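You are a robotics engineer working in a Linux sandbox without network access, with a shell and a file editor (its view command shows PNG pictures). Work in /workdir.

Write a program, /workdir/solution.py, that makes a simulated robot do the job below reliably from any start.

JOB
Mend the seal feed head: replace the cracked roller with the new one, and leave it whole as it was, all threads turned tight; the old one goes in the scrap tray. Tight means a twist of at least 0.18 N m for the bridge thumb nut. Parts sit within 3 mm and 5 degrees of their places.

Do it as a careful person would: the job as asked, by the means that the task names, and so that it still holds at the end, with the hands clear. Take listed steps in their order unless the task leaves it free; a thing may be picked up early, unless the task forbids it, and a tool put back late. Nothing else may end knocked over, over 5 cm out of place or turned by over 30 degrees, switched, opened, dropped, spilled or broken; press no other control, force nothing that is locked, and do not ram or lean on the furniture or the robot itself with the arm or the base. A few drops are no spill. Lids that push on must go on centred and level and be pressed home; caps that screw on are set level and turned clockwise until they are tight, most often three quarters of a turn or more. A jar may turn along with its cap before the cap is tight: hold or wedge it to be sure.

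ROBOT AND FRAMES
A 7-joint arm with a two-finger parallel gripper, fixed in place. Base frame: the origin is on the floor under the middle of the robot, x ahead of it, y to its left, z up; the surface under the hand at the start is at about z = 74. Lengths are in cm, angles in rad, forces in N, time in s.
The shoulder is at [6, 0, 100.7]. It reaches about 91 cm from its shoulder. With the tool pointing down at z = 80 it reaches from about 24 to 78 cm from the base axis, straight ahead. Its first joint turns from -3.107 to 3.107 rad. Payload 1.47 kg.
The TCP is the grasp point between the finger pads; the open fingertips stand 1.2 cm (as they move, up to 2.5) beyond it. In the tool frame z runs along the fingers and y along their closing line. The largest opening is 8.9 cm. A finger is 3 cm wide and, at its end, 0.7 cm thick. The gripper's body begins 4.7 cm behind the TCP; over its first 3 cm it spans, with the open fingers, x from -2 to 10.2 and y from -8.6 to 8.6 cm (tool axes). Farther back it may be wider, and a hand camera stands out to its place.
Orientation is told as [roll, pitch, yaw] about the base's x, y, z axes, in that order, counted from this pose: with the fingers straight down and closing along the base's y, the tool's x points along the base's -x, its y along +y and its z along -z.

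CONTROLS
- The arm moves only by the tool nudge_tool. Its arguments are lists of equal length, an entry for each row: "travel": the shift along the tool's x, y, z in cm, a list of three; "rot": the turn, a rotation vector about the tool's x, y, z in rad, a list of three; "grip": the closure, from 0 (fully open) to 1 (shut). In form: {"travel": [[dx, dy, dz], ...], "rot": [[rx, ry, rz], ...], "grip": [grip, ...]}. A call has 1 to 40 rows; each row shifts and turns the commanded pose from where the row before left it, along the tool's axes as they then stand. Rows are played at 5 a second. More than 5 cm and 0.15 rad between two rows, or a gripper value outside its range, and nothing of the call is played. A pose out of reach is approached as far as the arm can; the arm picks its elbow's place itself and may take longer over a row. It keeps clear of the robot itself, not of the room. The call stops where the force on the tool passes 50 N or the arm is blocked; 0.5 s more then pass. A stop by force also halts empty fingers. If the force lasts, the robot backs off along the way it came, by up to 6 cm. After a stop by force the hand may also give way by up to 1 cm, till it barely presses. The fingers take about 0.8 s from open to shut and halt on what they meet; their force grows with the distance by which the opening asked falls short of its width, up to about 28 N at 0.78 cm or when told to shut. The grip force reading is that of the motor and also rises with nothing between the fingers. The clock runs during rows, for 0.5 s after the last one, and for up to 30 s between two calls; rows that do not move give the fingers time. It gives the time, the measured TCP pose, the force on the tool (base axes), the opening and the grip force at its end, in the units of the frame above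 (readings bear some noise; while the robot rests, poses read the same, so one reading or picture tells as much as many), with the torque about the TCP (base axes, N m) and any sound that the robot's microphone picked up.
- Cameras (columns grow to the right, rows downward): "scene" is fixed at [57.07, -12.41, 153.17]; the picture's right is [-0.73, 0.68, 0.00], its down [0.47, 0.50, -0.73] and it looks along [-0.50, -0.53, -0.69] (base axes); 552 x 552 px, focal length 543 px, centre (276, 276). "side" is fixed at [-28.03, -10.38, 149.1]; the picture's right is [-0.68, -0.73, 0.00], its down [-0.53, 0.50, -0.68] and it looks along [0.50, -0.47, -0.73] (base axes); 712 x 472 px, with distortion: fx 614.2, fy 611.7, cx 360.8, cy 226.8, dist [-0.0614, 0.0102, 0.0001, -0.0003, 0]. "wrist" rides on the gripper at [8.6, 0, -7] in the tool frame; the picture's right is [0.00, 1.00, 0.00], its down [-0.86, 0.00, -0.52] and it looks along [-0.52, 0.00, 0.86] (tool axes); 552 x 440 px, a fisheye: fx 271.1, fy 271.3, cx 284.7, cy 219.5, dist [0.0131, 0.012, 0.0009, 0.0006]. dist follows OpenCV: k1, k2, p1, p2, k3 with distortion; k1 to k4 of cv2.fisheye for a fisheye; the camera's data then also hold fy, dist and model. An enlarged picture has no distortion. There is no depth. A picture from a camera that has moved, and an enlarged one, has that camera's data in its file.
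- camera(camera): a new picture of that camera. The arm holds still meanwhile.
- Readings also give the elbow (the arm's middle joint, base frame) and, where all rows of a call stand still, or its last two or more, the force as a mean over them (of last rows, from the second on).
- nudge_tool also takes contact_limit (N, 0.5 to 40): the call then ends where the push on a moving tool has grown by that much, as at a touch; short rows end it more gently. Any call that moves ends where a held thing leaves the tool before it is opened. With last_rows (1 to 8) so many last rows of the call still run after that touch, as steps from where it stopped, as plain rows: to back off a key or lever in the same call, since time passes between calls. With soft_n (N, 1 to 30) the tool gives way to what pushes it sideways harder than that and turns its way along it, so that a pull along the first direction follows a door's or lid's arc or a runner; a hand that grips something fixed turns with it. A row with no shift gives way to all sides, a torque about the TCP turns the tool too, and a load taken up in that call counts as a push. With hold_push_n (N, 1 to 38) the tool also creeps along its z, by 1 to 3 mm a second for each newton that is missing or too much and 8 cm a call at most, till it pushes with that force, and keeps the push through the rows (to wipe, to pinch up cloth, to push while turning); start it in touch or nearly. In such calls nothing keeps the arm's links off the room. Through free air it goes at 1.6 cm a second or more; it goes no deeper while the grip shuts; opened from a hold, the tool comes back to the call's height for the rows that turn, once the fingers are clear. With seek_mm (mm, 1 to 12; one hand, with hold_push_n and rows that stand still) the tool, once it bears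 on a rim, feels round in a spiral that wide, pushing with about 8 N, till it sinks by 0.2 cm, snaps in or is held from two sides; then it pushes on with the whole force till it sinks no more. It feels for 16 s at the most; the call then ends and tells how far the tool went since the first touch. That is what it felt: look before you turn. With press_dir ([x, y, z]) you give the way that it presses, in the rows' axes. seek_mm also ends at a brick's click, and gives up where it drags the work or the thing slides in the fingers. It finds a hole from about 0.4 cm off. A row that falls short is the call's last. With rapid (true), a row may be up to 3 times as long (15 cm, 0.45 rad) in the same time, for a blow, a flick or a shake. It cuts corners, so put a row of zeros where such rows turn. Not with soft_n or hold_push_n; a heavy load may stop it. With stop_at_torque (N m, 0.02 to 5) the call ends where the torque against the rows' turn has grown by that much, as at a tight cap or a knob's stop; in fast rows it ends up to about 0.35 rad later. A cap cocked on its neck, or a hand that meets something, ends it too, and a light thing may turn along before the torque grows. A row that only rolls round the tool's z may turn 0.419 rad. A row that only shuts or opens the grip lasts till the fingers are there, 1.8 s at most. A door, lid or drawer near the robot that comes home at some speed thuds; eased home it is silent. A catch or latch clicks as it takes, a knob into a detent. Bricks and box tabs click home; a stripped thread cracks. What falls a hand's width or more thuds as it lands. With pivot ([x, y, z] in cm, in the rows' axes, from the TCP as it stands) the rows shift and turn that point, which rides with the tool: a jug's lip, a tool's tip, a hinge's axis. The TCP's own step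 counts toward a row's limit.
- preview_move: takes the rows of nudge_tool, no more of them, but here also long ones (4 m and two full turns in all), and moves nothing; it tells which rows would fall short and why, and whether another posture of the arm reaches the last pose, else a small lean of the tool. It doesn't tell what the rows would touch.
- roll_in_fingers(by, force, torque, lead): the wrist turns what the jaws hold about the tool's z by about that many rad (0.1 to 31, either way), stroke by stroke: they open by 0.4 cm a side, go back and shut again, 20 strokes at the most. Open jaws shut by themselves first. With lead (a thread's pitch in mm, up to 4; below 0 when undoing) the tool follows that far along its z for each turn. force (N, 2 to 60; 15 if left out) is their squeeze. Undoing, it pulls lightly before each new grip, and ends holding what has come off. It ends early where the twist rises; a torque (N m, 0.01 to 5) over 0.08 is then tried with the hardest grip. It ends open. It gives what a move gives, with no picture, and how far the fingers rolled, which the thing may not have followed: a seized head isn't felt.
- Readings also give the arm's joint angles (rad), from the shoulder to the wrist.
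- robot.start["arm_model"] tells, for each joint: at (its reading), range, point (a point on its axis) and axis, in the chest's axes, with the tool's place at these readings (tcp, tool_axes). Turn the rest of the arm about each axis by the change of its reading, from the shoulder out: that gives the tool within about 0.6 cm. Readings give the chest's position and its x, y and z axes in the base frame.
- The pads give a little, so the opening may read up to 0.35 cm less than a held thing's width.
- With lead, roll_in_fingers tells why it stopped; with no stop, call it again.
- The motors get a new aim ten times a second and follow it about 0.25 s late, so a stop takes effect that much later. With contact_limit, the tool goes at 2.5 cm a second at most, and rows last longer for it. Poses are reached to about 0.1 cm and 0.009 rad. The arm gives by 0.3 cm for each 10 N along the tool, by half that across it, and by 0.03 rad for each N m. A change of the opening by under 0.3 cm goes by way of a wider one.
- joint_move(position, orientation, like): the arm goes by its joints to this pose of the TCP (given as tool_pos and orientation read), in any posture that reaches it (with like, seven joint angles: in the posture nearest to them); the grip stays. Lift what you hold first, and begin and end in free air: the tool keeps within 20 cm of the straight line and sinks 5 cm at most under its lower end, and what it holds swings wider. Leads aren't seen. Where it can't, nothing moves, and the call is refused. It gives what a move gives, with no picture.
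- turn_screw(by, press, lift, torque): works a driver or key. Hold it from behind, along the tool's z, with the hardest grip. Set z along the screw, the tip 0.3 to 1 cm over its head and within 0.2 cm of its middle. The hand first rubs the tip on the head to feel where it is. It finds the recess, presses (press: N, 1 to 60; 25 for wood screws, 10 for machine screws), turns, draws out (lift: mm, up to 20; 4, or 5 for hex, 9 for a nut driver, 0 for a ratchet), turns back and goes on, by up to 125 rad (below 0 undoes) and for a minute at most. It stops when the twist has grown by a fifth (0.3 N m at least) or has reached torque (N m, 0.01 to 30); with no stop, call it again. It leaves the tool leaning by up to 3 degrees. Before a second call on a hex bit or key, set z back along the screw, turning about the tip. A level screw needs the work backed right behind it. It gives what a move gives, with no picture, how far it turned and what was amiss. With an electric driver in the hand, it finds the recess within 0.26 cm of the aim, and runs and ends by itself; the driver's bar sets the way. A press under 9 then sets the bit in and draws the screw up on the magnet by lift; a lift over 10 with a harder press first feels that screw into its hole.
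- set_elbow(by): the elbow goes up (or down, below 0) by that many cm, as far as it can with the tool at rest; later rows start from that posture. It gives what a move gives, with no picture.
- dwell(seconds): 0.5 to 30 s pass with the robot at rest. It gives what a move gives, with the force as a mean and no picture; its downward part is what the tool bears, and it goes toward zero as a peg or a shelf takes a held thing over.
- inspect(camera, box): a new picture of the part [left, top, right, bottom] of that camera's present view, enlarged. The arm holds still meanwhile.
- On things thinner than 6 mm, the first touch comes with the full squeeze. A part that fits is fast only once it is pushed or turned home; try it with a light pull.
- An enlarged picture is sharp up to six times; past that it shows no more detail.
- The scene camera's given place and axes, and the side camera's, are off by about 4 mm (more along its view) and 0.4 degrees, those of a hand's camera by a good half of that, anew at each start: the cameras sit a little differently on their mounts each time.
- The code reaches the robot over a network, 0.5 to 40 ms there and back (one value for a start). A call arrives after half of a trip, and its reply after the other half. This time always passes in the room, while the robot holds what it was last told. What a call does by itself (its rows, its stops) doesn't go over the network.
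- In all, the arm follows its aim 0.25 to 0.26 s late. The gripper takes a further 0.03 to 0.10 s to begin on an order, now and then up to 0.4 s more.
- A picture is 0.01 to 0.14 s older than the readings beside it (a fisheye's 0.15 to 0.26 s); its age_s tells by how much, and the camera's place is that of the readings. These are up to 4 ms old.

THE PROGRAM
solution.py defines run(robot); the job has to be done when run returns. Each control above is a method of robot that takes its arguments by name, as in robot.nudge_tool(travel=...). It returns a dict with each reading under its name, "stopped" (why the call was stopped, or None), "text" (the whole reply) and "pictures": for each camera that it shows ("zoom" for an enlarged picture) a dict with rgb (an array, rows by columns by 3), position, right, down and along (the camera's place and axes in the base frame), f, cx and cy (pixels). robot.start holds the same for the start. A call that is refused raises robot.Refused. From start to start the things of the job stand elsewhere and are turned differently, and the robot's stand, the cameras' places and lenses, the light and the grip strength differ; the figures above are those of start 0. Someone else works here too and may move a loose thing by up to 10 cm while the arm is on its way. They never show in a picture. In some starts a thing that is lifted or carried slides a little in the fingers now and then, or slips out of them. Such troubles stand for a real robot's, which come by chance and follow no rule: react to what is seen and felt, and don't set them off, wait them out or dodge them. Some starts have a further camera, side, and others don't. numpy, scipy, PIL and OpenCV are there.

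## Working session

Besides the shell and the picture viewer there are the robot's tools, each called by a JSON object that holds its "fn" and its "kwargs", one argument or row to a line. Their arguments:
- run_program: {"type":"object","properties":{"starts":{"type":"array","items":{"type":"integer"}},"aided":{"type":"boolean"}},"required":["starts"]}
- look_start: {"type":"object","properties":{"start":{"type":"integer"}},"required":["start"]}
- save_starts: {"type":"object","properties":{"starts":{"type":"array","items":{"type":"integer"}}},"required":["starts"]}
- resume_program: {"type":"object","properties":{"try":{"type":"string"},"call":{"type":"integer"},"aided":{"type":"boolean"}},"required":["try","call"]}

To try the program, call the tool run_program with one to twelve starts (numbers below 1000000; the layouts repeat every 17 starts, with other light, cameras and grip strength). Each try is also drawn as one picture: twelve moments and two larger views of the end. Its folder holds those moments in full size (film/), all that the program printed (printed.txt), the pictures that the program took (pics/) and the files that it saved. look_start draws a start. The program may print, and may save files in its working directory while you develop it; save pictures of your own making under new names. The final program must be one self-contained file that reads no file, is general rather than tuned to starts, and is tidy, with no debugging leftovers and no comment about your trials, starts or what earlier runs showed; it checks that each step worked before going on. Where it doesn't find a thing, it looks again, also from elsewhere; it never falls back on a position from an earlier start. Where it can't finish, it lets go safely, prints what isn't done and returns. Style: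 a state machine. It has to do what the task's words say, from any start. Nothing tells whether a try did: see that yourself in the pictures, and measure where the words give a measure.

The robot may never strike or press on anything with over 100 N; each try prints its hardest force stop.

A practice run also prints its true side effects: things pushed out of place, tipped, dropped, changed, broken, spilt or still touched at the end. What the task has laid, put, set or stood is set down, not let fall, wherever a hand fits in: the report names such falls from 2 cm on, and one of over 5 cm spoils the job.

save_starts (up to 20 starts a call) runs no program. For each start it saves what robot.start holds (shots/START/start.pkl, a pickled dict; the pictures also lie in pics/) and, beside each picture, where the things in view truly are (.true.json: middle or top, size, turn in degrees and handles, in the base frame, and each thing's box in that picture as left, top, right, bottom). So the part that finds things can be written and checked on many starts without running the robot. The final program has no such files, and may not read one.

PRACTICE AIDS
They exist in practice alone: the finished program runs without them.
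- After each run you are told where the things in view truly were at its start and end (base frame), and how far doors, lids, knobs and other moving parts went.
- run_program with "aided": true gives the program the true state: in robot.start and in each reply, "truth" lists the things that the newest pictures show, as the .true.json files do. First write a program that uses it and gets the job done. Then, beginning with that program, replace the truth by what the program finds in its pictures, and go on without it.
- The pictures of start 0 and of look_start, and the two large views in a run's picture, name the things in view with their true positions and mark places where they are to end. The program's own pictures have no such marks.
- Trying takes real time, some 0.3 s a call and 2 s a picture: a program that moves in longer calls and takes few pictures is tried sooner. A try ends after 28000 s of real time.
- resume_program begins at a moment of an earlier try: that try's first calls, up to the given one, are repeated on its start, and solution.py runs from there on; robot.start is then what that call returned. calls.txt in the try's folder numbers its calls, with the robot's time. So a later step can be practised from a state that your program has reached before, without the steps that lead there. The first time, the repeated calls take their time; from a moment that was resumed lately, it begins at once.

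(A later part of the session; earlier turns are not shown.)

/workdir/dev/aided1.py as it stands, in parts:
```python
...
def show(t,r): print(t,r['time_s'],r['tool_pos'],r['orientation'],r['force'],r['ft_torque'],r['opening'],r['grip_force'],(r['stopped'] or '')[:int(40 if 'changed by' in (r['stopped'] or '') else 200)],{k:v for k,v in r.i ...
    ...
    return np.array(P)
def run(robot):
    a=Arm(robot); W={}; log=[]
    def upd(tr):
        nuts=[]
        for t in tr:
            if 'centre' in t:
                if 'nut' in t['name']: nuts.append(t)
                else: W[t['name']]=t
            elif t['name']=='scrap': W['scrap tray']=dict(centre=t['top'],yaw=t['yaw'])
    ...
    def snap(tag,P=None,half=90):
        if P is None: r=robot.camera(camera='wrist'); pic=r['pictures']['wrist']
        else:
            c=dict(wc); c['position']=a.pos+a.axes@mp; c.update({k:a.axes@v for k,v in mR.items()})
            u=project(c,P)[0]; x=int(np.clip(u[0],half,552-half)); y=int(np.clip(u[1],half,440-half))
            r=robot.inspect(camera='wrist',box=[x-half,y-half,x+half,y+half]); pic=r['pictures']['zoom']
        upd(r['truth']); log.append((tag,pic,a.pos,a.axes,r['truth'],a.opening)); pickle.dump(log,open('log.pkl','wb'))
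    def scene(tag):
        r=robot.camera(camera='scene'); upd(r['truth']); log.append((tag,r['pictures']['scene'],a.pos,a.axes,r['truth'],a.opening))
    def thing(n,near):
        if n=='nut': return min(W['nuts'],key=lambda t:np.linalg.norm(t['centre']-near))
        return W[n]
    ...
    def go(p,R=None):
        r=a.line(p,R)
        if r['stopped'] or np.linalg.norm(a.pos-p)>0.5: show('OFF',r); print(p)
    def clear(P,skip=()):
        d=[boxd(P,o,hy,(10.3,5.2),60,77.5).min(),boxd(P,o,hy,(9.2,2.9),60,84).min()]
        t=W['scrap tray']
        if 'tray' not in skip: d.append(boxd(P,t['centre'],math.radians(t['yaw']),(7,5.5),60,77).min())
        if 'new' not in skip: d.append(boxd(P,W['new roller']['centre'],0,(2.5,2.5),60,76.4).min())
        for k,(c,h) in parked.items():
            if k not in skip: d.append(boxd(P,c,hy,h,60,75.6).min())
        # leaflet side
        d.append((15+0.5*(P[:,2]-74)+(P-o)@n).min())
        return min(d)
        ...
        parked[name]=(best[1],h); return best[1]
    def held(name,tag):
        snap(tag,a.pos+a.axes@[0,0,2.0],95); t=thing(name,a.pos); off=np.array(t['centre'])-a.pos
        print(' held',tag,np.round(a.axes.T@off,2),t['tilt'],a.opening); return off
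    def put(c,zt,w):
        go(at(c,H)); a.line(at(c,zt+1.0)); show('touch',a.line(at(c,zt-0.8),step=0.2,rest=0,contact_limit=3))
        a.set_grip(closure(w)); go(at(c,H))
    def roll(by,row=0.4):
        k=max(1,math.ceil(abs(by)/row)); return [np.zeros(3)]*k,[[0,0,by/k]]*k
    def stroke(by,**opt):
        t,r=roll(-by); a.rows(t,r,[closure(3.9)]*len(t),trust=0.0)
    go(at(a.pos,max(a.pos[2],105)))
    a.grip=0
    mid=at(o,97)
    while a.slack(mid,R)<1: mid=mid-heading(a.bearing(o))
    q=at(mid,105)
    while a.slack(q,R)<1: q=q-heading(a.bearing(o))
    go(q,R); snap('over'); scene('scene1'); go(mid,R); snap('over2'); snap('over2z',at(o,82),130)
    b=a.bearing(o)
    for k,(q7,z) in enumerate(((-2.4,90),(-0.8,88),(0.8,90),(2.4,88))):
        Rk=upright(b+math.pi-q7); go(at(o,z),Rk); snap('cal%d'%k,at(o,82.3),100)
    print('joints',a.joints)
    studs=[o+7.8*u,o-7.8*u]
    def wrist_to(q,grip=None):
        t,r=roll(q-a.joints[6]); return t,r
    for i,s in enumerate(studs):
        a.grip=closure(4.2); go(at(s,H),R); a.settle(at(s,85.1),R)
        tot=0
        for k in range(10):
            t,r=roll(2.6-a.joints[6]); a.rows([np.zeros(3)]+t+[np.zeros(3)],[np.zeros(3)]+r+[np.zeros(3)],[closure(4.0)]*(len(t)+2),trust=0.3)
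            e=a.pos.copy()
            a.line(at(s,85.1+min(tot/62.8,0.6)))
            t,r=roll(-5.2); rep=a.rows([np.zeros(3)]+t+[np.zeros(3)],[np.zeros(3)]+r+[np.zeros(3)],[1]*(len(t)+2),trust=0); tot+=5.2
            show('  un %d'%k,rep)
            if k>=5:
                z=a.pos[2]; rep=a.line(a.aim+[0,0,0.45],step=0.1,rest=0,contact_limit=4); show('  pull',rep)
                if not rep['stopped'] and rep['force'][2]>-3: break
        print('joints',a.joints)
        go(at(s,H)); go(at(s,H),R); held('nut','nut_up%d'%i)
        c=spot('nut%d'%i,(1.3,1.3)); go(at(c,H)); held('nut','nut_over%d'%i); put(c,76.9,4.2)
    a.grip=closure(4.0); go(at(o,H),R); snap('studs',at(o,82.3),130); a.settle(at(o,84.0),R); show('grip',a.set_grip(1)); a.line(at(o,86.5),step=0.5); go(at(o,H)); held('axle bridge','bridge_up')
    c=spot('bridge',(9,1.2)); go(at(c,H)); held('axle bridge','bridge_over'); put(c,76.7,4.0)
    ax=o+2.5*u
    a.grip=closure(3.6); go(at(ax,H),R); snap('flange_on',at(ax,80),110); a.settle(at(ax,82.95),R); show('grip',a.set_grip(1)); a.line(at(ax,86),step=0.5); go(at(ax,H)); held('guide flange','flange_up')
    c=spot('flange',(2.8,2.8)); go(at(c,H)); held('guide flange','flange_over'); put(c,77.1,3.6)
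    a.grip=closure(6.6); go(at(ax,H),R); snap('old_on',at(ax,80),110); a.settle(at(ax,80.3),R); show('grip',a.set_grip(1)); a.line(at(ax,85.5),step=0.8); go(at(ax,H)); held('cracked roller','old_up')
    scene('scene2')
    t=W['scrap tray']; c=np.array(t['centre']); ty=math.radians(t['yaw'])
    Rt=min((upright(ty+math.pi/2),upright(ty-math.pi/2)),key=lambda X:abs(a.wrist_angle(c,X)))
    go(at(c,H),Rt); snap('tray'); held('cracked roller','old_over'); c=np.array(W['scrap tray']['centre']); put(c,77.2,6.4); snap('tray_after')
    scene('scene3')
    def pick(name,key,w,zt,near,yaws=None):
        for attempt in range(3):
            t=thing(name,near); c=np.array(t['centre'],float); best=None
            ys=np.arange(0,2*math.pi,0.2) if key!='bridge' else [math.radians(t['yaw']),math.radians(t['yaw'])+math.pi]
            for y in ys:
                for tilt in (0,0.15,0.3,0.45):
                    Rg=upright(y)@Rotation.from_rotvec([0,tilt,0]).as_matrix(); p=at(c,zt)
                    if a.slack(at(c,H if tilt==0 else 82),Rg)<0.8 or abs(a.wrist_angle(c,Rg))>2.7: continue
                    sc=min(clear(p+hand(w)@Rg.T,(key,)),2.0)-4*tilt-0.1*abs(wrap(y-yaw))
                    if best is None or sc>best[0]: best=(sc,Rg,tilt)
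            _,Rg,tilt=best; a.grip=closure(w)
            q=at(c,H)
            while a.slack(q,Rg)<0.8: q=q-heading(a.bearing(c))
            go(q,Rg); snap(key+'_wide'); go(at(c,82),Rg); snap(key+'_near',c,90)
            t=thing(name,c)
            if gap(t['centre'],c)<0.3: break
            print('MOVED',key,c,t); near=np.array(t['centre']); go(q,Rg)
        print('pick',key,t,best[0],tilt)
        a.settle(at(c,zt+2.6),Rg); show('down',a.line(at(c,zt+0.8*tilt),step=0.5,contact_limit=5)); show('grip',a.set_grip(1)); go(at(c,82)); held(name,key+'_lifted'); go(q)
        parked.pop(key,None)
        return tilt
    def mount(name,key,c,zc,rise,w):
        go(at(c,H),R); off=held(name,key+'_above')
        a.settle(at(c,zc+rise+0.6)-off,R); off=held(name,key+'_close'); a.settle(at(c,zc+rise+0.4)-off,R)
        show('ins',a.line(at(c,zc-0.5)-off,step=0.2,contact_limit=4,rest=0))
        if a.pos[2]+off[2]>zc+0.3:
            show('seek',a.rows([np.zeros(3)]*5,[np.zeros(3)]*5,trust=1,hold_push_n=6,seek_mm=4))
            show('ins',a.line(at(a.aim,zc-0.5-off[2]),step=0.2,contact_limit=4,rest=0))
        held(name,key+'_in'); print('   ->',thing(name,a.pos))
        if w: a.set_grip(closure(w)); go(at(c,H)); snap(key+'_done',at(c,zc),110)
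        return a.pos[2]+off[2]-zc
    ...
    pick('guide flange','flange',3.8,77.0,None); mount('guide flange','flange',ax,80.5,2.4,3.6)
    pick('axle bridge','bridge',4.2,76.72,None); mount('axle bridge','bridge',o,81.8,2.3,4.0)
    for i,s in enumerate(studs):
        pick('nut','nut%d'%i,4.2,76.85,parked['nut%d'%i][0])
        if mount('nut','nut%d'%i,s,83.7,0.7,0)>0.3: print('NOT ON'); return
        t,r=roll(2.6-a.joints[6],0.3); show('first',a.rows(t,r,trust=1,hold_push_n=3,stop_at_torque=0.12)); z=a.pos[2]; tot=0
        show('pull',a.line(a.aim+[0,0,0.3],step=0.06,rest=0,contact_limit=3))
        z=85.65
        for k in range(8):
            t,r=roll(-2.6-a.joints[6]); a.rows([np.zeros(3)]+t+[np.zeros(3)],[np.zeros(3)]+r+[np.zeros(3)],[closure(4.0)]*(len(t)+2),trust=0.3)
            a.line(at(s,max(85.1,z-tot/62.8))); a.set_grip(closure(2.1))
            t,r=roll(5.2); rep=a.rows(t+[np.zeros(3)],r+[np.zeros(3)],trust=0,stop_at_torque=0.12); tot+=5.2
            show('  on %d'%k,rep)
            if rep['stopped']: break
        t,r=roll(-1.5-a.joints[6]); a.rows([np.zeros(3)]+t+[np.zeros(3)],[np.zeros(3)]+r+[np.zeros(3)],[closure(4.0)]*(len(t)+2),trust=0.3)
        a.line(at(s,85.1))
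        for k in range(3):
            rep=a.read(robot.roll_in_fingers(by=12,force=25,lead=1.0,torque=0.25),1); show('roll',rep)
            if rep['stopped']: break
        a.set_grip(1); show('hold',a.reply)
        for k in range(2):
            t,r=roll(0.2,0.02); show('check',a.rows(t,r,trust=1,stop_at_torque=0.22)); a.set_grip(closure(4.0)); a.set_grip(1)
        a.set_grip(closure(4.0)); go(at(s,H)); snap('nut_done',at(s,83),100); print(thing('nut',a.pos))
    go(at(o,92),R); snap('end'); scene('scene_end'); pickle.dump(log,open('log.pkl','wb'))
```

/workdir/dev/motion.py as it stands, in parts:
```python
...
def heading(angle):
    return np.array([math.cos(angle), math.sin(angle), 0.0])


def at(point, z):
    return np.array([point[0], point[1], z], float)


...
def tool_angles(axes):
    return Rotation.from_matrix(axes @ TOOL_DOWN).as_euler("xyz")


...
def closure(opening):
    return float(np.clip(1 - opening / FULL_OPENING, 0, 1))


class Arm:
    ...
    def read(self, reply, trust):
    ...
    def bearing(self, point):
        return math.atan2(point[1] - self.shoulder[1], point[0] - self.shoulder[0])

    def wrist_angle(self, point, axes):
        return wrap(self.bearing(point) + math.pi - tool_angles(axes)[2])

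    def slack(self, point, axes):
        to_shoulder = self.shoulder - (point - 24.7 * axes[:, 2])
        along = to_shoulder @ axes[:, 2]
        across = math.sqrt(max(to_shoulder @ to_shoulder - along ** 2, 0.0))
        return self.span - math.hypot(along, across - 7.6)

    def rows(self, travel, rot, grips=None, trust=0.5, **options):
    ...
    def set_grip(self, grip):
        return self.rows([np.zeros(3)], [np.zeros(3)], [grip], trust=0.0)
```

View /workdir/runs/007_start12/film.png

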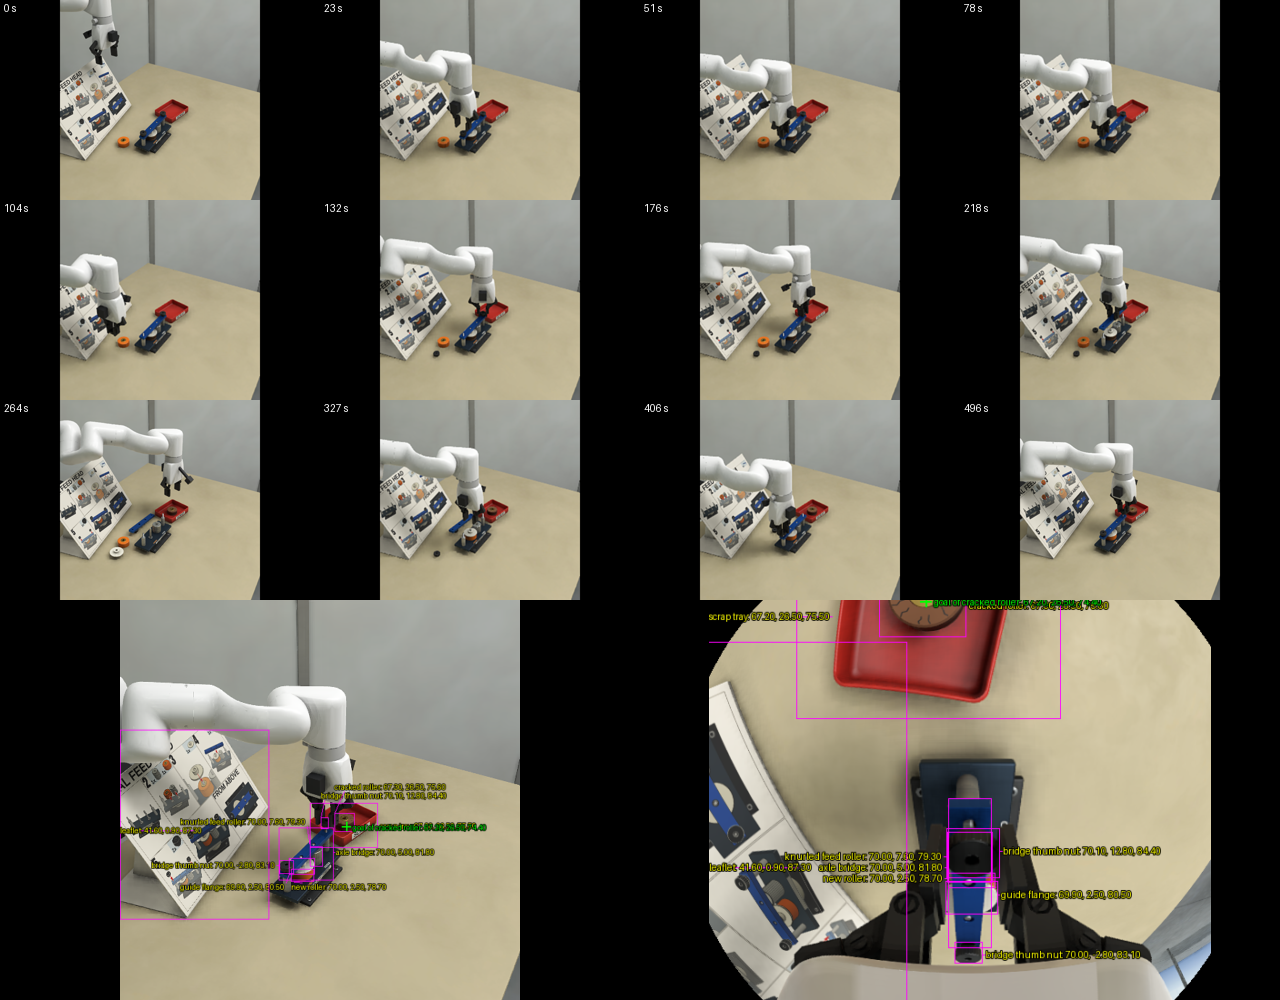

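```bash
cd /workdir; grep joints runs/007_start12/printed.txt; ls runs/007_start12/film; head -c 600 runs/007_start12/printed.txt
```

```text
joints [2.782, -0.775, -2.487, 1.326, -0.476, 1.196, 2.651]
joints [2.358, -1.227, -1.726, 1.306, -1.203, 1.518, -2.59]
joints [2.613, -1.168, -1.799, 1.323, -1.201, 1.422, -2.602]
00_0s.png
01_23s.png
02_51s.png
03_78s.png
04_104s.png
05_132s.png
06_176s.png
07_218s.png
08_264s.png
09_327s.png
10_406s.png
11_496s.png
joints [2.782, -0.775, -2.487, 1.326, -0.476, 1.196, 2.651]
  un 0 32.6 [70.06, -2.81, 85.16] [-0.003, -0.001, -0.12] [-4.7, 0.8, 2.0] [-0.04, -0.02, 0.01] 2.47 28.0  
  un 1 42.0 [70.04, -2.83, 85.21] [0.0, -0.002, -0.065] [-2.5, 1.1, -0.1] [0.12, 0.01, -0.01] 2.5 28.5  
  un 2 50.8 [70.01, -2.81, 85.42] [-0.002, -0.004, -0.071] [1.7, -1.8, 2.3] [0.0, -0.01, 0.0] 2.59 27.9  
  un 3 59.3 [70.03, -2.82, 85.4] [0.0, -0.004, -0.065] [-1.1, 1.0, 2.3] [0.0, 0.04, -0.02] 2.54 28.0  
  un 4 67.9 [69.96, -2.82, 85.49] [0.0, 0.002, -0.056] [-4.2, 0.0, -0.1] [0.06, 0.04, 0.02] 2.48 28.6  
  un 5 76.9 [7
```

```bash
cd /workdir; cat > lsheet.py <<'E'
import sys,pickle,cv2,numpy as np
out,n,size=sys.argv[1],int(sys.argv[2]),int(sys.argv[3]); L=[]
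for spec in sys.argv[4:]:
    d,tags=spec.split(':'); log=pickle.load(open(f'runs/{d}/log.pkl','rb'))
    for t in tags.split(','):
        for e in log:
            if e[0]==t:
                im=np.ascontiguousarray(e[1]['rgb'][:,:,::-1]); s=size/max(im.shape[:2]); im=cv2.resize(im,None,fx=s,fy=s,interpolation=cv2.INTER_AREA)
                c=np.zeros((size,size,3),np.uint8); c[:im.shape[0],:im.shape[1]]=im[:size,:size]; cv2.putText(c,d[4:]+' '+t,(3,14),0,0.5,(0,255,255),1); L.append(c); break
while len(L)%n:L.append(np.zeros_like(L[0]))
cv2.imwrite(out,np.vstack([np.hstack(L[i:i+n]) for i in range(0,len(L),n)]))
E
python3 lsheet.py /tmp/s.png 5 380 007_start5:over,over2,cal0,cal1,cal2,tray,new_wide,new_near,flange_near,bridge_wide,nut0_near,nut0_close,nut0_lifted,flange_lifted,bridge_lifted 007_start12:over2,cal3,new_near,nut_done,new_lifted
```

```text
(no output)
```

View /tmp/s.png

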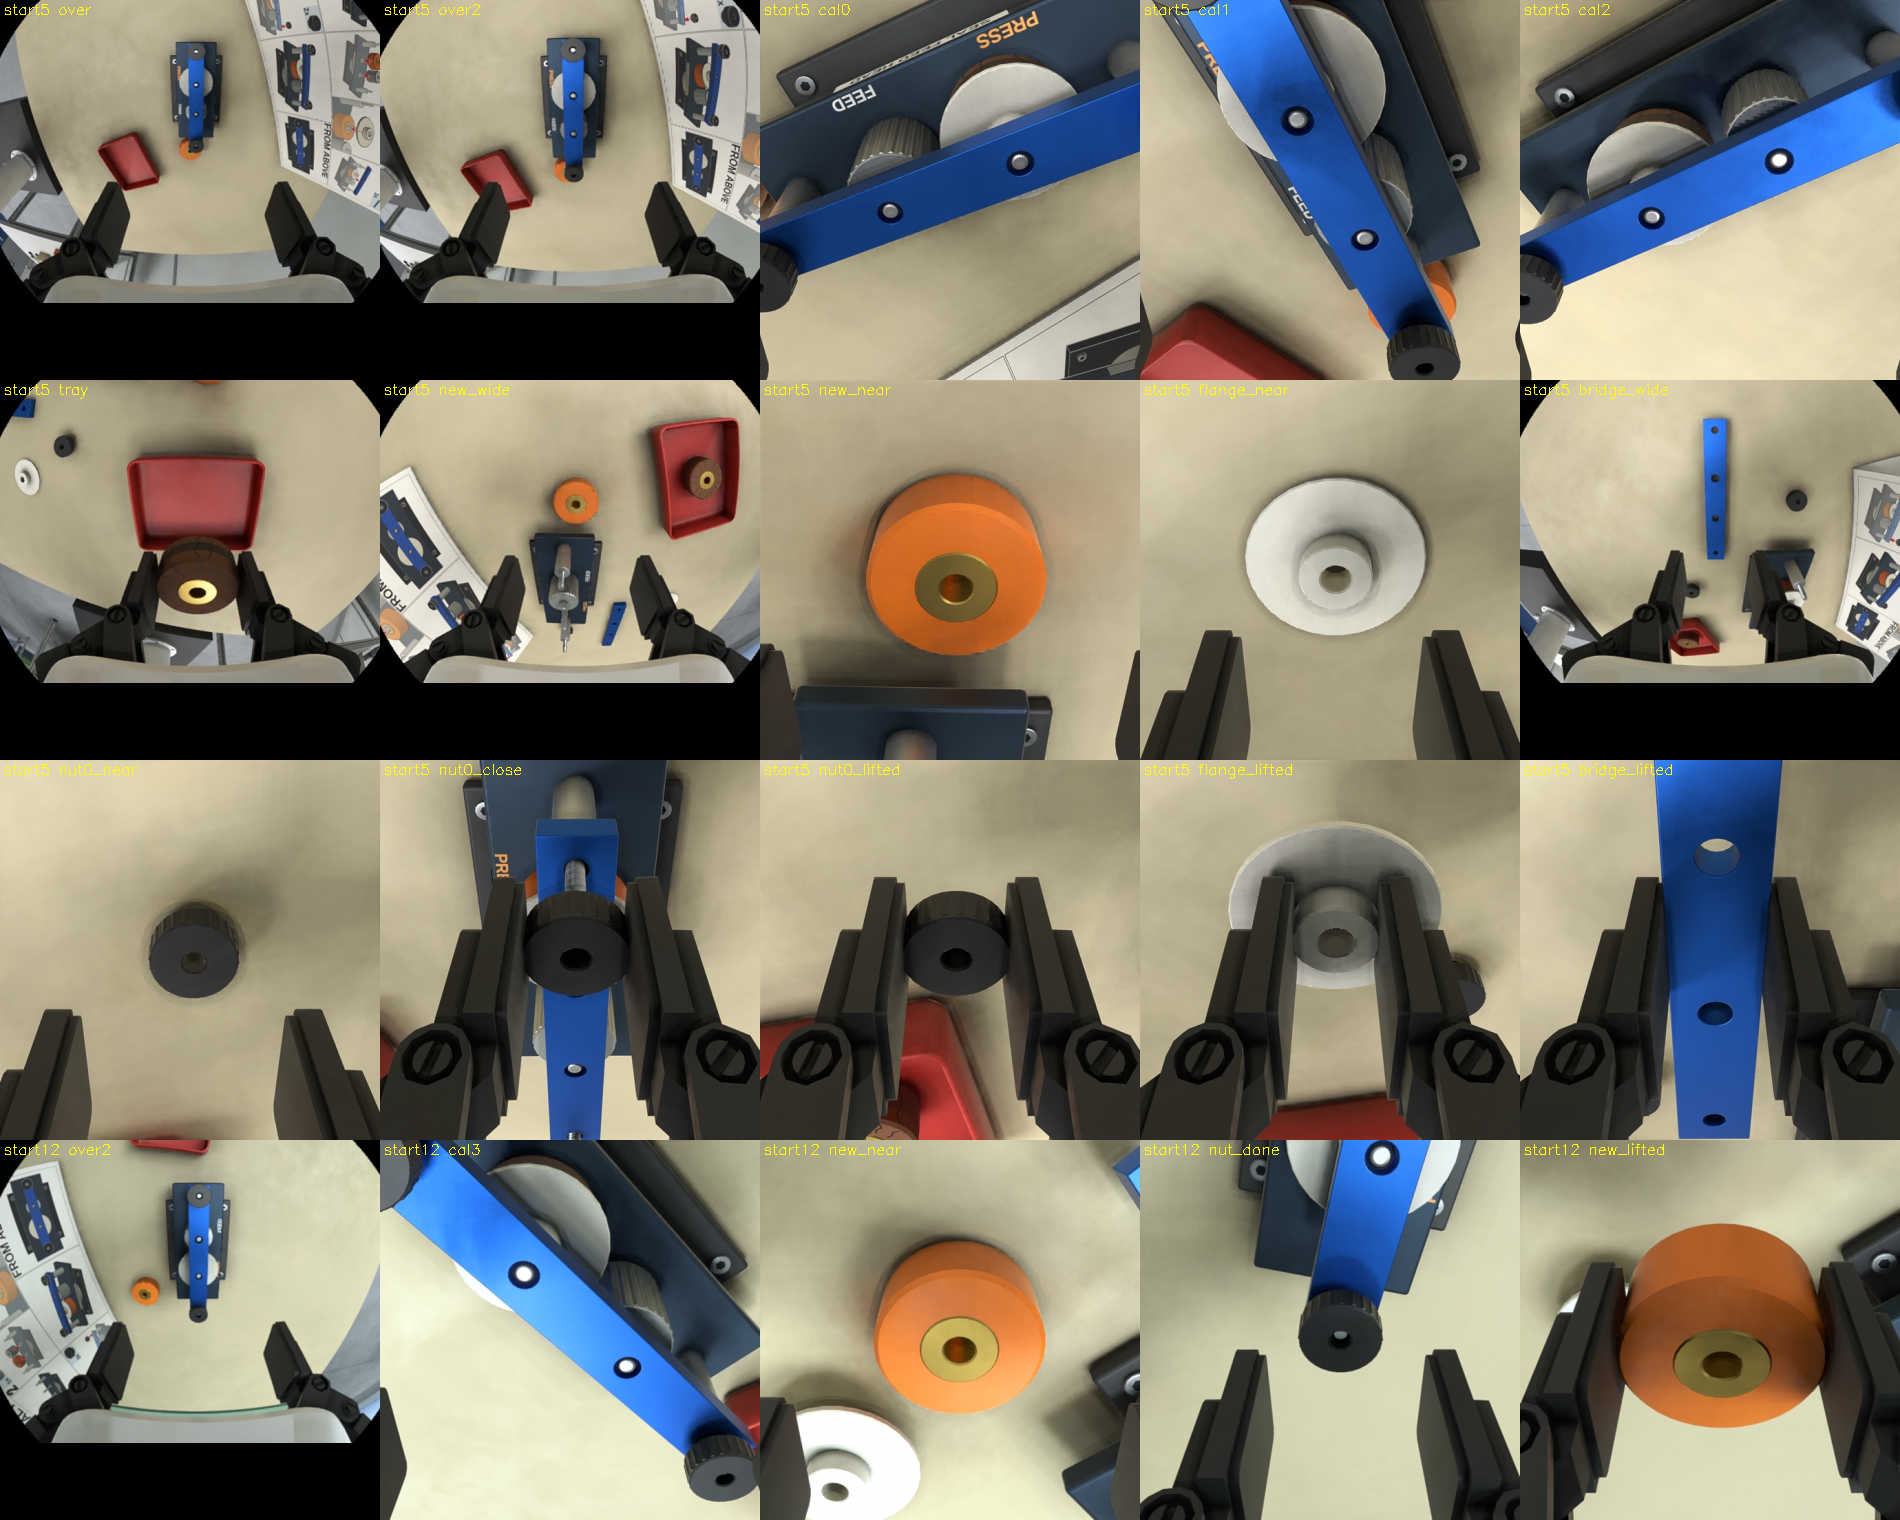

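```bash
cd /workdir; python3 - <<'E'
s=open('dev/aided1.py').read()
s=s.replace("""    go(at(a.pos,max(a.pos[2],105)))
    a.grip=0
""","""    a.grip=0
    go(at(a.pos,max(a.pos[2],110)))
    b=a.bearing(o); q=at(a.shoulder+50*heading(b),109)
    like=[b,0.3,0,1.4,0,1.4,a.wrist_angle(o,R)]
    show('jm',a.read(robot.joint_move(position=list(map(float,q)),orientation=list(map(float,tool_angles(R))),like=like),1)); print(a.joints)
    snap('high')
""")
s=s.replace("((-2.4,90),(-0.8,88),(0.8,90),(2.4,88))","((-2.2,90),(-0.75,88),(0.75,90),(2.2,88))")
s=s.replace("roll(2.6-a","roll(2.2-a").replace("roll(-2.6-a","roll(-2.2-a").replace("5.2)","4.4)").replace("+=5.2","+=4.4").replace("for k in range(10):","for k in range(12):").replace("if k>=5:","if k>=7:").replace("for k in range(8):","for k in range(10):")
s=s.replace("            show('  un %d'%k,rep)\n","            show('  un %d'%k,rep)\n            if k in (1,7): print('   J',a.joints,rep['elbow'])\n")
s=s.replace("        tot=0\n        for k in range(12)","        tot=0\n        if i==0: probe(-1)\n        for k in range(12)")
s=s.replace("    studs=[","""    def probe(sg,n=9):
        a.set_grip(1); T=[]
        for k in range(n):
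            rep=a.rows([np.zeros(3)],[[0,0,sg*0.008]],trust=0); T.append((rep['orientation'][2],rep['ft_torque'][2],rep.get('heard','')))
        print('PROBE',sg,T); a.set_grip(closure(4.0))
    studs=[""")
s=s.replace("""    def held(name,tag):
        snap(tag,a.pos+a.axes@[0,0,2.0],95); t=thing(name,a.pos); off=np.array(t['centre'])-a.pos
""","""    def held(name,tag):
        if a.opening<1:
            print('DROPPED',name,tag,a.pos); c0=a.pos.copy(); a.grip=0; go(at(a.pos,92)); snap('drop'); scene('drop_scene'); print(W['nuts'] if name=='nut' else W[name])
            for t in (W['nuts'] if name=='nut' else [W[name]]):
                c=np.array(t['centre'])
                if a.slack(at(c,90),R)>0.5: go(at(c,90)); snap('drop_near',c,90)
            raise Done
        snap(tag,a.pos+a.axes@[0,0,2.0],95); t=thing(name,a.pos); off=np.array(t['centre'])-a.pos
""")
s=s.replace("def run(robot):","class Done(Exception): pass\ndef run(robot):\n    try: run2(robot)\n    except Done: pass\ndef run2(robot):")
s=s.replace("show('grip',a.set_grip(1)); go(at(c,82)); held(name,key+'_lifted'); go(q)","show('grip',a.set_grip(1))\n        if a.opening<1:\n            print('MISSED',key); a.set_grip(closure(w)); go(q); snap('missed'); scene('missed_scene'); return pick(name,key,w,zt,near)\n        go(at(c,82)); held(name,key+'_lifted'); go(q)")
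s=s.replace("""        a.set_grip(1); show('hold',a.reply)
        for k in range(2):
            t,r=roll(0.2,0.02); show('check',a.rows(t,r,trust=1,stop_at_torque=0.22)); a.set_grip(closure(4.0)); a.set_grip(1)
""","""        probe(-1 if i==0 else 1,9 if i==0 else 14)
""")
s=s.replace("if a.pos[2]+off[2]>zc+0.3:","print('   depth',round(a.pos[2]+off[2]-zc,2))\n        if a.pos[2]+off[2]>zc+0.3:")
s=s.replace("d.append((15+0.5*(P[:,2]-74)+(P-o)@n).min())","d.append((14+0.5*(P[:,2]-74)+(P-o)@n).min())")
open('dev/aided2.py','w').write(s)
E
cat dev/motion.py dev/aided2.py > solution.py; python3 -c "import solution"
```

```text
(no output)
```

{"fn": "run_program", "kwargs": {
  "starts": [0,1,2,3,6,8,10,11,12,13,15,16],
  "aided": true
}}

```text
start 0: the program ran to its end; ended at 588 s after 370 calls; force stops 0; side effects: none; picture: runs/008_start0/film.png
truly, at the start (base frame, cm): new roller middle [5.7, -69.4, 75.2], turned 152.0 degrees; knurled feed roller middle [17.5, -60.0, 79.3], turned -180.0 degrees; guide flange middle [22.5, -60.0, 80.5], turned 180.0 degrees; axle bridge middle [20.0, -60.0, 81.8], turned -180.0 degrees; bridge thumb nut middle [27.8, -60.0, 83.1], turned -180.0 degrees; bridge thumb nut middle [12.2, -60.0, 83.1], turned -180.0 degrees; cracked roller middle [22.5, -60.0, 78.7], turned 180.0 degrees; scrap top [-0.3, -55.0, 74.4], turned 139.0 degrees; scrap tray middle [-0.3, -55.0, 75.5], turned 139.0 degrees; leaflet middle [26.5, -87.8, 87.3], turned -180.0 degrees
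truly, at the end (base frame, cm): new roller middle [22.5, -60.0, 78.7], turned 34.0 degrees; knurled feed roller middle [17.5, -60.0, 79.3], turned -180.0 degrees; guide flange middle [22.5, -60.0, 80.5], turned 177.0 degrees; axle bridge middle [20.0, -60.0, 81.8], turned 180.0 degrees; bridge thumb nut middle [27.8, -60.0, 83.1], turned -150.0 degrees; bridge thumb nut middle [12.2, -60.0, 83.1], turned -141.0 degrees; cracked roller middle [-0.4, -55.1, 75.6], turned 46.0 degrees; scrap top [-0.3, -55.0, 74.4], turned 139.0 degrees; scrap tray middle [-0.3, -55.0, 75.5], turned 139.0 degrees; leaflet middle [26.5, -87.8, 87.3], turned -180.0 degrees
941592653589792 0
down 466.1 [35.89, -59.98, 76.87] [-0.002, 0.001, -3.082] [0.5, 0.0, -0.3] [-0.03, 0.02, -0.02] 4.21 0.0  
grip 467.2 [35.89, -59.98, 76.88] [-0.002, 0.001, -3.082] [-0.3, 0.3, -0.4] [0.0, -0.01, 0.03] 2.57 27.8  
 held nut1_lifted [-0.05  0.04  2.1 ] 1 2.57
 held nut1_above [0.03 0.01 2.04] 1 2.57
 held nut1_close [0.02 0.04 2.04] 1 2.57
ins 476.7 [12.19, -59.99, 85.74] [0.004, 0.0, 3.14] [0.0, 0.6, 0.2] [0.01, 0.0, 0.01] 2.57 27.7 stopped in row 7: the force on the tool  
   depth -0.0
 held nut1_in [0.01 0.   2.04] 0 2.57
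   -> {'name': 'bridge thumb nut', 'centre': [12.2, -60.0, 83.7], 'size': [2.6, 2.5, 1.6], 'yaw': -117.0, 'tilt': 0, 'foot_top_z': [82.9, 84.5]}
first 479.9 [12.2, -59.99, 85.65] [0.002, 0.002, -0.569] [0.4, 1.0, 3.5] [0.07, 0.07, 0.05] 2.57 28.2  
pull 481.8 [12.2, -60.0, 85.65] [0.002, 0.0, -0.569] [-0.2, -0.3, 0.2] [0.0, -0.03, 0.05] 2.57 27.9 stopped in row 5: the force on the tool  
  on 0 490.6 [12.24, -60.02, 85.58] [0.002, 0.002, -0.866] [0.9, -2.0, -0.7] [-0.03, -0.15, 0.01] 2.58 12.9  
  on 1 499.7 [12.19, -59.99, 85.56] [0.0, 0.0, -0.89] [-1.2, 1.9, -0.5] [-0.01, 0.01, -0.02] 2.55 13.7  
  on 2 508.3 [12.19, -60.02, 85.49] [0.002, 0.0, -0.883] [-0.3, -0.7, 0.2] [-0.01, 0.03, 0.02] 2.54 13.8  
  on 3 517.9 [12.2, -59.99, 85.31] [0.002, 0.001, -0.881] [0.3, -1.1, -2.2] [-0.01, 0.0, -0.01] 2.57 13.2  
  on 4 527.5 [12.25, -60.05, 85.31] [0.0, 0.0, -0.899] [1.4, -2.6, 0.3] [-0.09, -0.13, 0.02] 2.57 14.2  
  on 5 536.6 [12.22, -60.04, 85.22] [0.0, 0.002, -0.888] [1.5, -3.0, 0.0] [-0.07, -0.08, 0.06] 2.55 13.1  
  on 6 546.2 [12.23, -60.01, 85.17] [0.002, 0.0, -0.892] [0.7, -2.4, -2.3] [-0.04, 0.0, -0.02] 2.57 13.4  
  on 7 556.0 [12.18, -59.99, 85.07] [-0.005, -0.005, 0.203] [0.3, -0.1, 0.3] [-0.08, -0.02, -0.12] 2.48 12.7 stopped in row 10: the torque grew by the amount asked; the commanded pose is now the measured one 
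roll 571.7 [12.17, -59.98, 85.08] [0.002, 0.002, 2.672] [0.2, 0.0, 0.4] [-0.02, 0.01, 0.0] 3.87 0.0 the twist at the wrist rose to the torque asked for {'fingers rolled': 0.017, 'strokes': 2}
PROBE 1 [(2.669, 0.09, ''), (2.663, 0.21, ''), (2.651, 0.28, ''), (2.646, 0.09, ''), (2.64, 0.2, ''), (2.628, 0.21, ''), (2.623, 0.18, ''), (2.611, 0.21, ''), (2.607, 0.16, ''), (2.595, 0.18, ''), (2.59, 0.27, ''), (2.58, 0.22, ''), (2.575, 0.16, ''), (2.564, 0.19, '')]
{'name': 'bridge thumb nut', 'centre': [12.2, -60.0, 83.1], 'size': [2.6, 2.5, 1.6], 'yaw': -141.0, 'tilt': 0, 'foot_top_z': [82.3, 83.9]}

start 1: the program ran to its end; ended at 606 s after 379 calls; force stops 0; side effects: none; picture: runs/008_start1/film.png
truly, at the start (base frame, cm): new roller middle [74.2, -11.0, 75.2], turned -103.0 degrees; knurled feed roller middle [65.0, 12.5, 79.3], turned -90.0 degrees; guide flange middle [65.0, 17.5, 80.5], turned -90.0 degrees; axle bridge middle [65.0, 15.0, 81.8], turned -90.0 degrees; bridge thumb nut middle [65.0, 22.8, 83.1], turned -90.0 degrees; bridge thumb nut middle [65.0, 7.2, 83.1], turned -90.0 degrees; cracked roller middle [65.0, 17.5, 78.7], turned -90.0 degrees; scrap top [58.0, -11.1, 74.4], turned -59.0 degrees; scrap tray middle [58.0, -11.1, 75.5], turned -59.0 degrees
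truly, at the end (base frame, cm): new roller middle [65.0, 17.5, 78.7], turned 145.0 degrees; knurled feed roller middle [65.0, 12.5, 79.3], turned -90.0 degrees; guide flange middle [65.0, 17.5, 80.5], turned -93.0 degrees; axle bridge middle [65.0, 15.0, 81.8], turned -90.0 degrees; bridge thumb nut middle [65.0, 22.8, 83.1], turned -55.0 degrees; bridge thumb nut middle [65.0, 7.2, 83.1], turned -57.0 degrees; cracked roller middle [58.1, -11.0, 75.6], turned -149.0 degrees; scrap top [58.0, -11.1, 74.4], turned -59.0 degrees; leaflet middle [91.5, 17.7, 87.3], turned -70.0 degrees; scrap tray middle [58.0, -11.1, 75.5], turned -59.0 degrees
, 75.6]} 1.991238898038469 0
down 489.3 [64.97, 31.02, 76.89] [0.0, 0.0, -1.483] [0.4, 0.2, 0.2] [0.01, 0.0, 0.01] 4.2 0.1  
grip 490.4 [64.97, 31.01, 76.89] [0.0, 0.0, -1.483] [-0.1, 0.3, -0.6] [-0.01, 0.02, -0.04] 2.55 27.8  
 held nut1_lifted [-0.04 -0.    2.13] 1 2.55
 held nut1_above [-0.08  0.01  2.05] 1 2.55
 held nut1_close [-0.07  0.04  2.04] 1 2.55
ins 498.8 [65.0, 7.27, 85.78] [-0.004, -0.003, -1.567] [1.0, 0.8, 0.3] [-0.01, -0.01, -0.02] 2.55 27.8 stopped in row 7: the force on the tool  
   depth 0.04
 held nut1_in [-0.06  0.01  2.08] 0 2.55
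   -> {'name': 'bridge thumb nut', 'centre': [65.0, 7.2, 83.7], 'size': [2.6, 2.5, 1.6], 'yaw': -25.0, 'tilt': 0, 'foot_top_z': [82.9, 84.5]}
first 501.9 [64.97, 7.18, 85.71] [-0.002, 0.002, 1.134] [-0.8, -2.4, 3.7] [0.0, -0.03, 0.03] 2.51 27.9  
pull 503.7 [64.97, 7.18, 85.71] [-0.002, 0.0, 1.138] [0.4, -2.0, 0.0] [0.01, -0.01, -0.01] 2.51 27.5 stopped in row 5: the force on the tool  
  on 0 512.5 [64.97, 7.18, 85.51] [0.002, 0.004, 0.894] [-2.6, -2.2, -0.4] [0.0, 0.0, 0.03] 2.55 13.5  
  on 1 520.8 [64.98, 7.18, 85.48] [0.0, -0.002, 0.899] [-1.1, -0.8, 0.6] [0.0, 0.0, 0.0] 2.5 14.0  
  on 2 529.4 [65.01, 7.23, 85.41] [0.002, -0.005, 0.881] [-1.0, 3.1, -0.4] [-0.05, -0.05, 0.05] 2.52 13.6  
  on 3 538.1 [65.03, 7.27, 85.36] [-0.003, -0.002, 0.878] [0.8, -0.1, -0.1] [0.01, 0.03, -0.02] 2.54 13.7  
  on 4 547.9 [65.0, 7.22, 85.27] [0.002, -0.002, 0.893] [1.5, 0.5, -1.5] [0.0, -0.05, 0.03] 2.52 13.3  
  on 5 557.7 [65.04, 7.28, 85.24] [0.004, 0.0, 0.88] [-0.9, 2.3, -0.3] [0.02, -0.04, -0.02] 2.55 13.4  
  on 6 566.0 [64.96, 7.19, 85.11] [-0.002, 0.0, 0.875] [0.0, -3.1, 0.6] [0.0, -0.02, 0.03] 2.53 13.1  
  on 7 574.5 [64.98, 7.21, 85.06] [-0.004, 0.0, 1.824] [0.0, 0.1, -0.4] [0.03, 0.06, -0.19] 2.48 12.8 stopped in row 10: the torque grew by the amount asked; the commanded pose is now the measured one 
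roll 589.4 [64.98, 7.25, 85.09] [0.007, 0.0, -1.696] [-0.2, 1.3, 0.2] [-0.03, 0.01, 0.03] 3.91 0.1 the twist at the wrist rose to the torque asked for {'fingers rolled': 0.017, 'strokes': 2}
PROBE 1 [(-1.695, -0.02, ''), (-1.696, 0.2, ''), (-1.705, 0.29, ''), (-1.714, 0.35, ''), (-1.723, 0.34, ''), (-1.728, 0.21, ''), (-1.737, 0.34, ''), (-1.745, 0.36, ''), (-1.754, 0.26, ''), (-1.759, 0.26, ''), (-1.773, 0.23, ''), (-1.777, 0.08, ''), (-1.789, 0.14, ''), (-1.796, 0.18, '')]
{'name': 'bridge thumb nut', 'centre': [65.0, 7.2, 83.1], 'size': [2.6, 2.5, 1.6], 'yaw': -57.0, 'tilt': 0, 'foot_top_z': [82.3, 83.9]}

start 2: the program ran to its end; ended at 615 s after 393 calls; force stops 0; side effects: none; picture: runs/008_start2/film.png
truly, at the start (base frame, cm): new roller middle [53.4, 14.2, 75.2], turned -178.0 degrees; knurled feed roller middle [65.0, 17.5, 79.3], turned -90.0 degrees; guide flange middle [65.0, 22.5, 80.5], turned -90.0 degrees; axle bridge middle [65.0, 20.0, 81.8], turned -90.0 degrees; bridge thumb nut middle [65.0, 27.8, 83.1], turned -90.0 degrees; bridge thumb nut middle [65.0, 12.2, 83.1], turned -90.0 degrees; cracked roller middle [65.0, 22.5, 78.7], turned -90.0 degrees; scrap top [50.4, -7.8, 74.4], turned -121.0 degrees
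truly, at the end (base frame, cm): new roller middle [64.9, 22.5, 78.7], turned 131.0 degrees; knurled feed roller middle [65.0, 17.5, 79.3], turned -90.0 degrees; guide flange middle [64.9, 22.5, 80.5], turned -94.0 degrees; axle bridge middle [65.0, 20.0, 81.8], turned -89.0 degrees; bridge thumb nut middle [65.0, 27.8, 83.1], turned -60.0 degrees; bridge thumb nut middle [65.0, 12.2, 83.1], turned -68.0 degrees; cracked roller middle [50.4, -7.8, 75.6], turned 149.0 degrees; scrap top [50.4, -7.8, 74.4], turned -121.0 degrees; leaflet middle [88.3, 12.4, 87.3], turned -94.0 degrees; scrap tray middle [50.4, -7.8, 75.5], turned -121.0 degrees
71] [-1.0, -0.4, 0.4] [-0.01, 0.02, -0.01] 2.57 27.6 stopped in row 5: the force on the tool  
   depth 0.48
seek 506.6 [64.99, 12.15, 85.71] [0.0, 0.0, -1.571] [0.1, 0.8, 0.5] [0.0, 0.03, 0.0] 2.57 27.7 stopped in row 5: it sank and bears again, or is held from two sides; the commanded pose is now the measured one {'the tool went since the first touch': [-0.12, -0.01, -0.55]}
ins 507.7 [64.99, 12.15, 85.71] [0.0, 0.0, -1.571] [-0.4, 1.5, 0.4] [-0.05, 0.02, 0.01] 2.57 28.0 stopped in row 3: the force on the tool  
 held nut1_in [0.05 0.01 2.01] 0 2.57
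   -> {'name': 'bridge thumb nut', 'centre': [65.0, 12.2, 83.7], 'size': [2.6, 2.5, 1.6], 'yaw': -33.0, 'tilt': 0, 'foot_top_z': [82.9, 84.5]}
first 511.0 [65.02, 12.31, 85.67] [-0.002, -0.005, 1.15] [2.8, 2.5, 1.1] [0.0, 0.0, 0.02] 2.57 28.3  
pull 512.2 [65.02, 12.31, 85.67] [-0.002, -0.007, 1.148] [0.3, 2.9, 0.9] [0.01, 0.01, -0.02] 2.57 28.1 stopped in row 4: the force on the tool  
  on 0 520.3 [65.07, 12.29, 85.57] [0.001, -0.005, 0.914] [0.7, 3.8, -0.2] [0.07, -0.05, 0.04] 2.48 9.4  
  on 1 528.6 [65.02, 12.24, 85.49] [0.004, 0.0, 0.894] [-2.3, 1.9, 1.0] [0.0, -0.07, 0.0] 2.46 8.2  
  on 2 537.5 [65.02, 12.28, 85.5] [0.002, 0.002, 0.894] [-2.0, 2.3, 0.2] [0.03, 0.02, -0.04] 2.49 10.7  
  on 3 546.8 [65.03, 12.28, 85.35] [0.002, 0.0, 0.906] [2.4, 1.5, -0.3] [0.03, -0.07, 0.02] 2.49 8.4  
  on 4 555.4 [64.99, 12.25, 85.36] [0.0, -0.002, 0.901] [-0.6, -0.4, -0.1] [-0.01, 0.02, 0.01] 2.5 11.0  
  on 5 564.3 [65.03, 12.22, 85.32] [0.003, -0.003, 0.897] [-1.1, 0.8, 0.3] [-0.03, -0.11, -0.03] 2.49 10.7  
  on 6 572.9 [65.01, 12.26, 85.14] [-0.002, -0.002, 0.89] [3.5, 0.6, 0.0] [0.03, -0.06, 0.0] 2.48 7.9  
  on 7 581.4 [65.02, 12.07, 85.11] [-0.003, -0.003, 1.788] [0.7, -1.4, 0.8] [0.0, 0.0, -0.16] 2.54 12.7 stopped in row 11: the torque grew by the amount asked; the commanded pose is now the measured one 
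roll 596.7 [65.02, 12.28, 85.11] [0.002, 0.0, -1.756] [0.7, 0.0, -0.1] [0.03, -0.01, -0.02] 3.8 0.1 the twist at the wrist rose to the torque asked for {'fingers rolled': 0.035, 'strokes': 2}
PROBE 1 [(-1.759, 0.26, ''), (-1.763, 0.13, ''), (-1.771, 0.31, ''), (-1.78, 0.31, ''), (-1.794, 0.33, ''), (-1.796, 0.11, ''), (-1.805, 0.27, ''), (-1.812, 0.37, ''), (-1.822, 0.3, ''), (-1.826, 0.29, ''), (-1.834, 0.3, ''), (-1.841, 0.28, ''), (-1.85, 0.23, ''), (-1.859, 0.48, '')]
{'name': 'bridge thumb nut', 'centre': [65.0, 12.2, 83.1], 'size': [2.6, 2.5, 1.6], 'yaw': -68.0, 'tilt': 0, 'foot_top_z': [82.3, 83.9]}

start 3: the program ran to its end; ended at 610 s after 405 calls; force stops 0; side effects: none; picture: runs/008_start3/film.png
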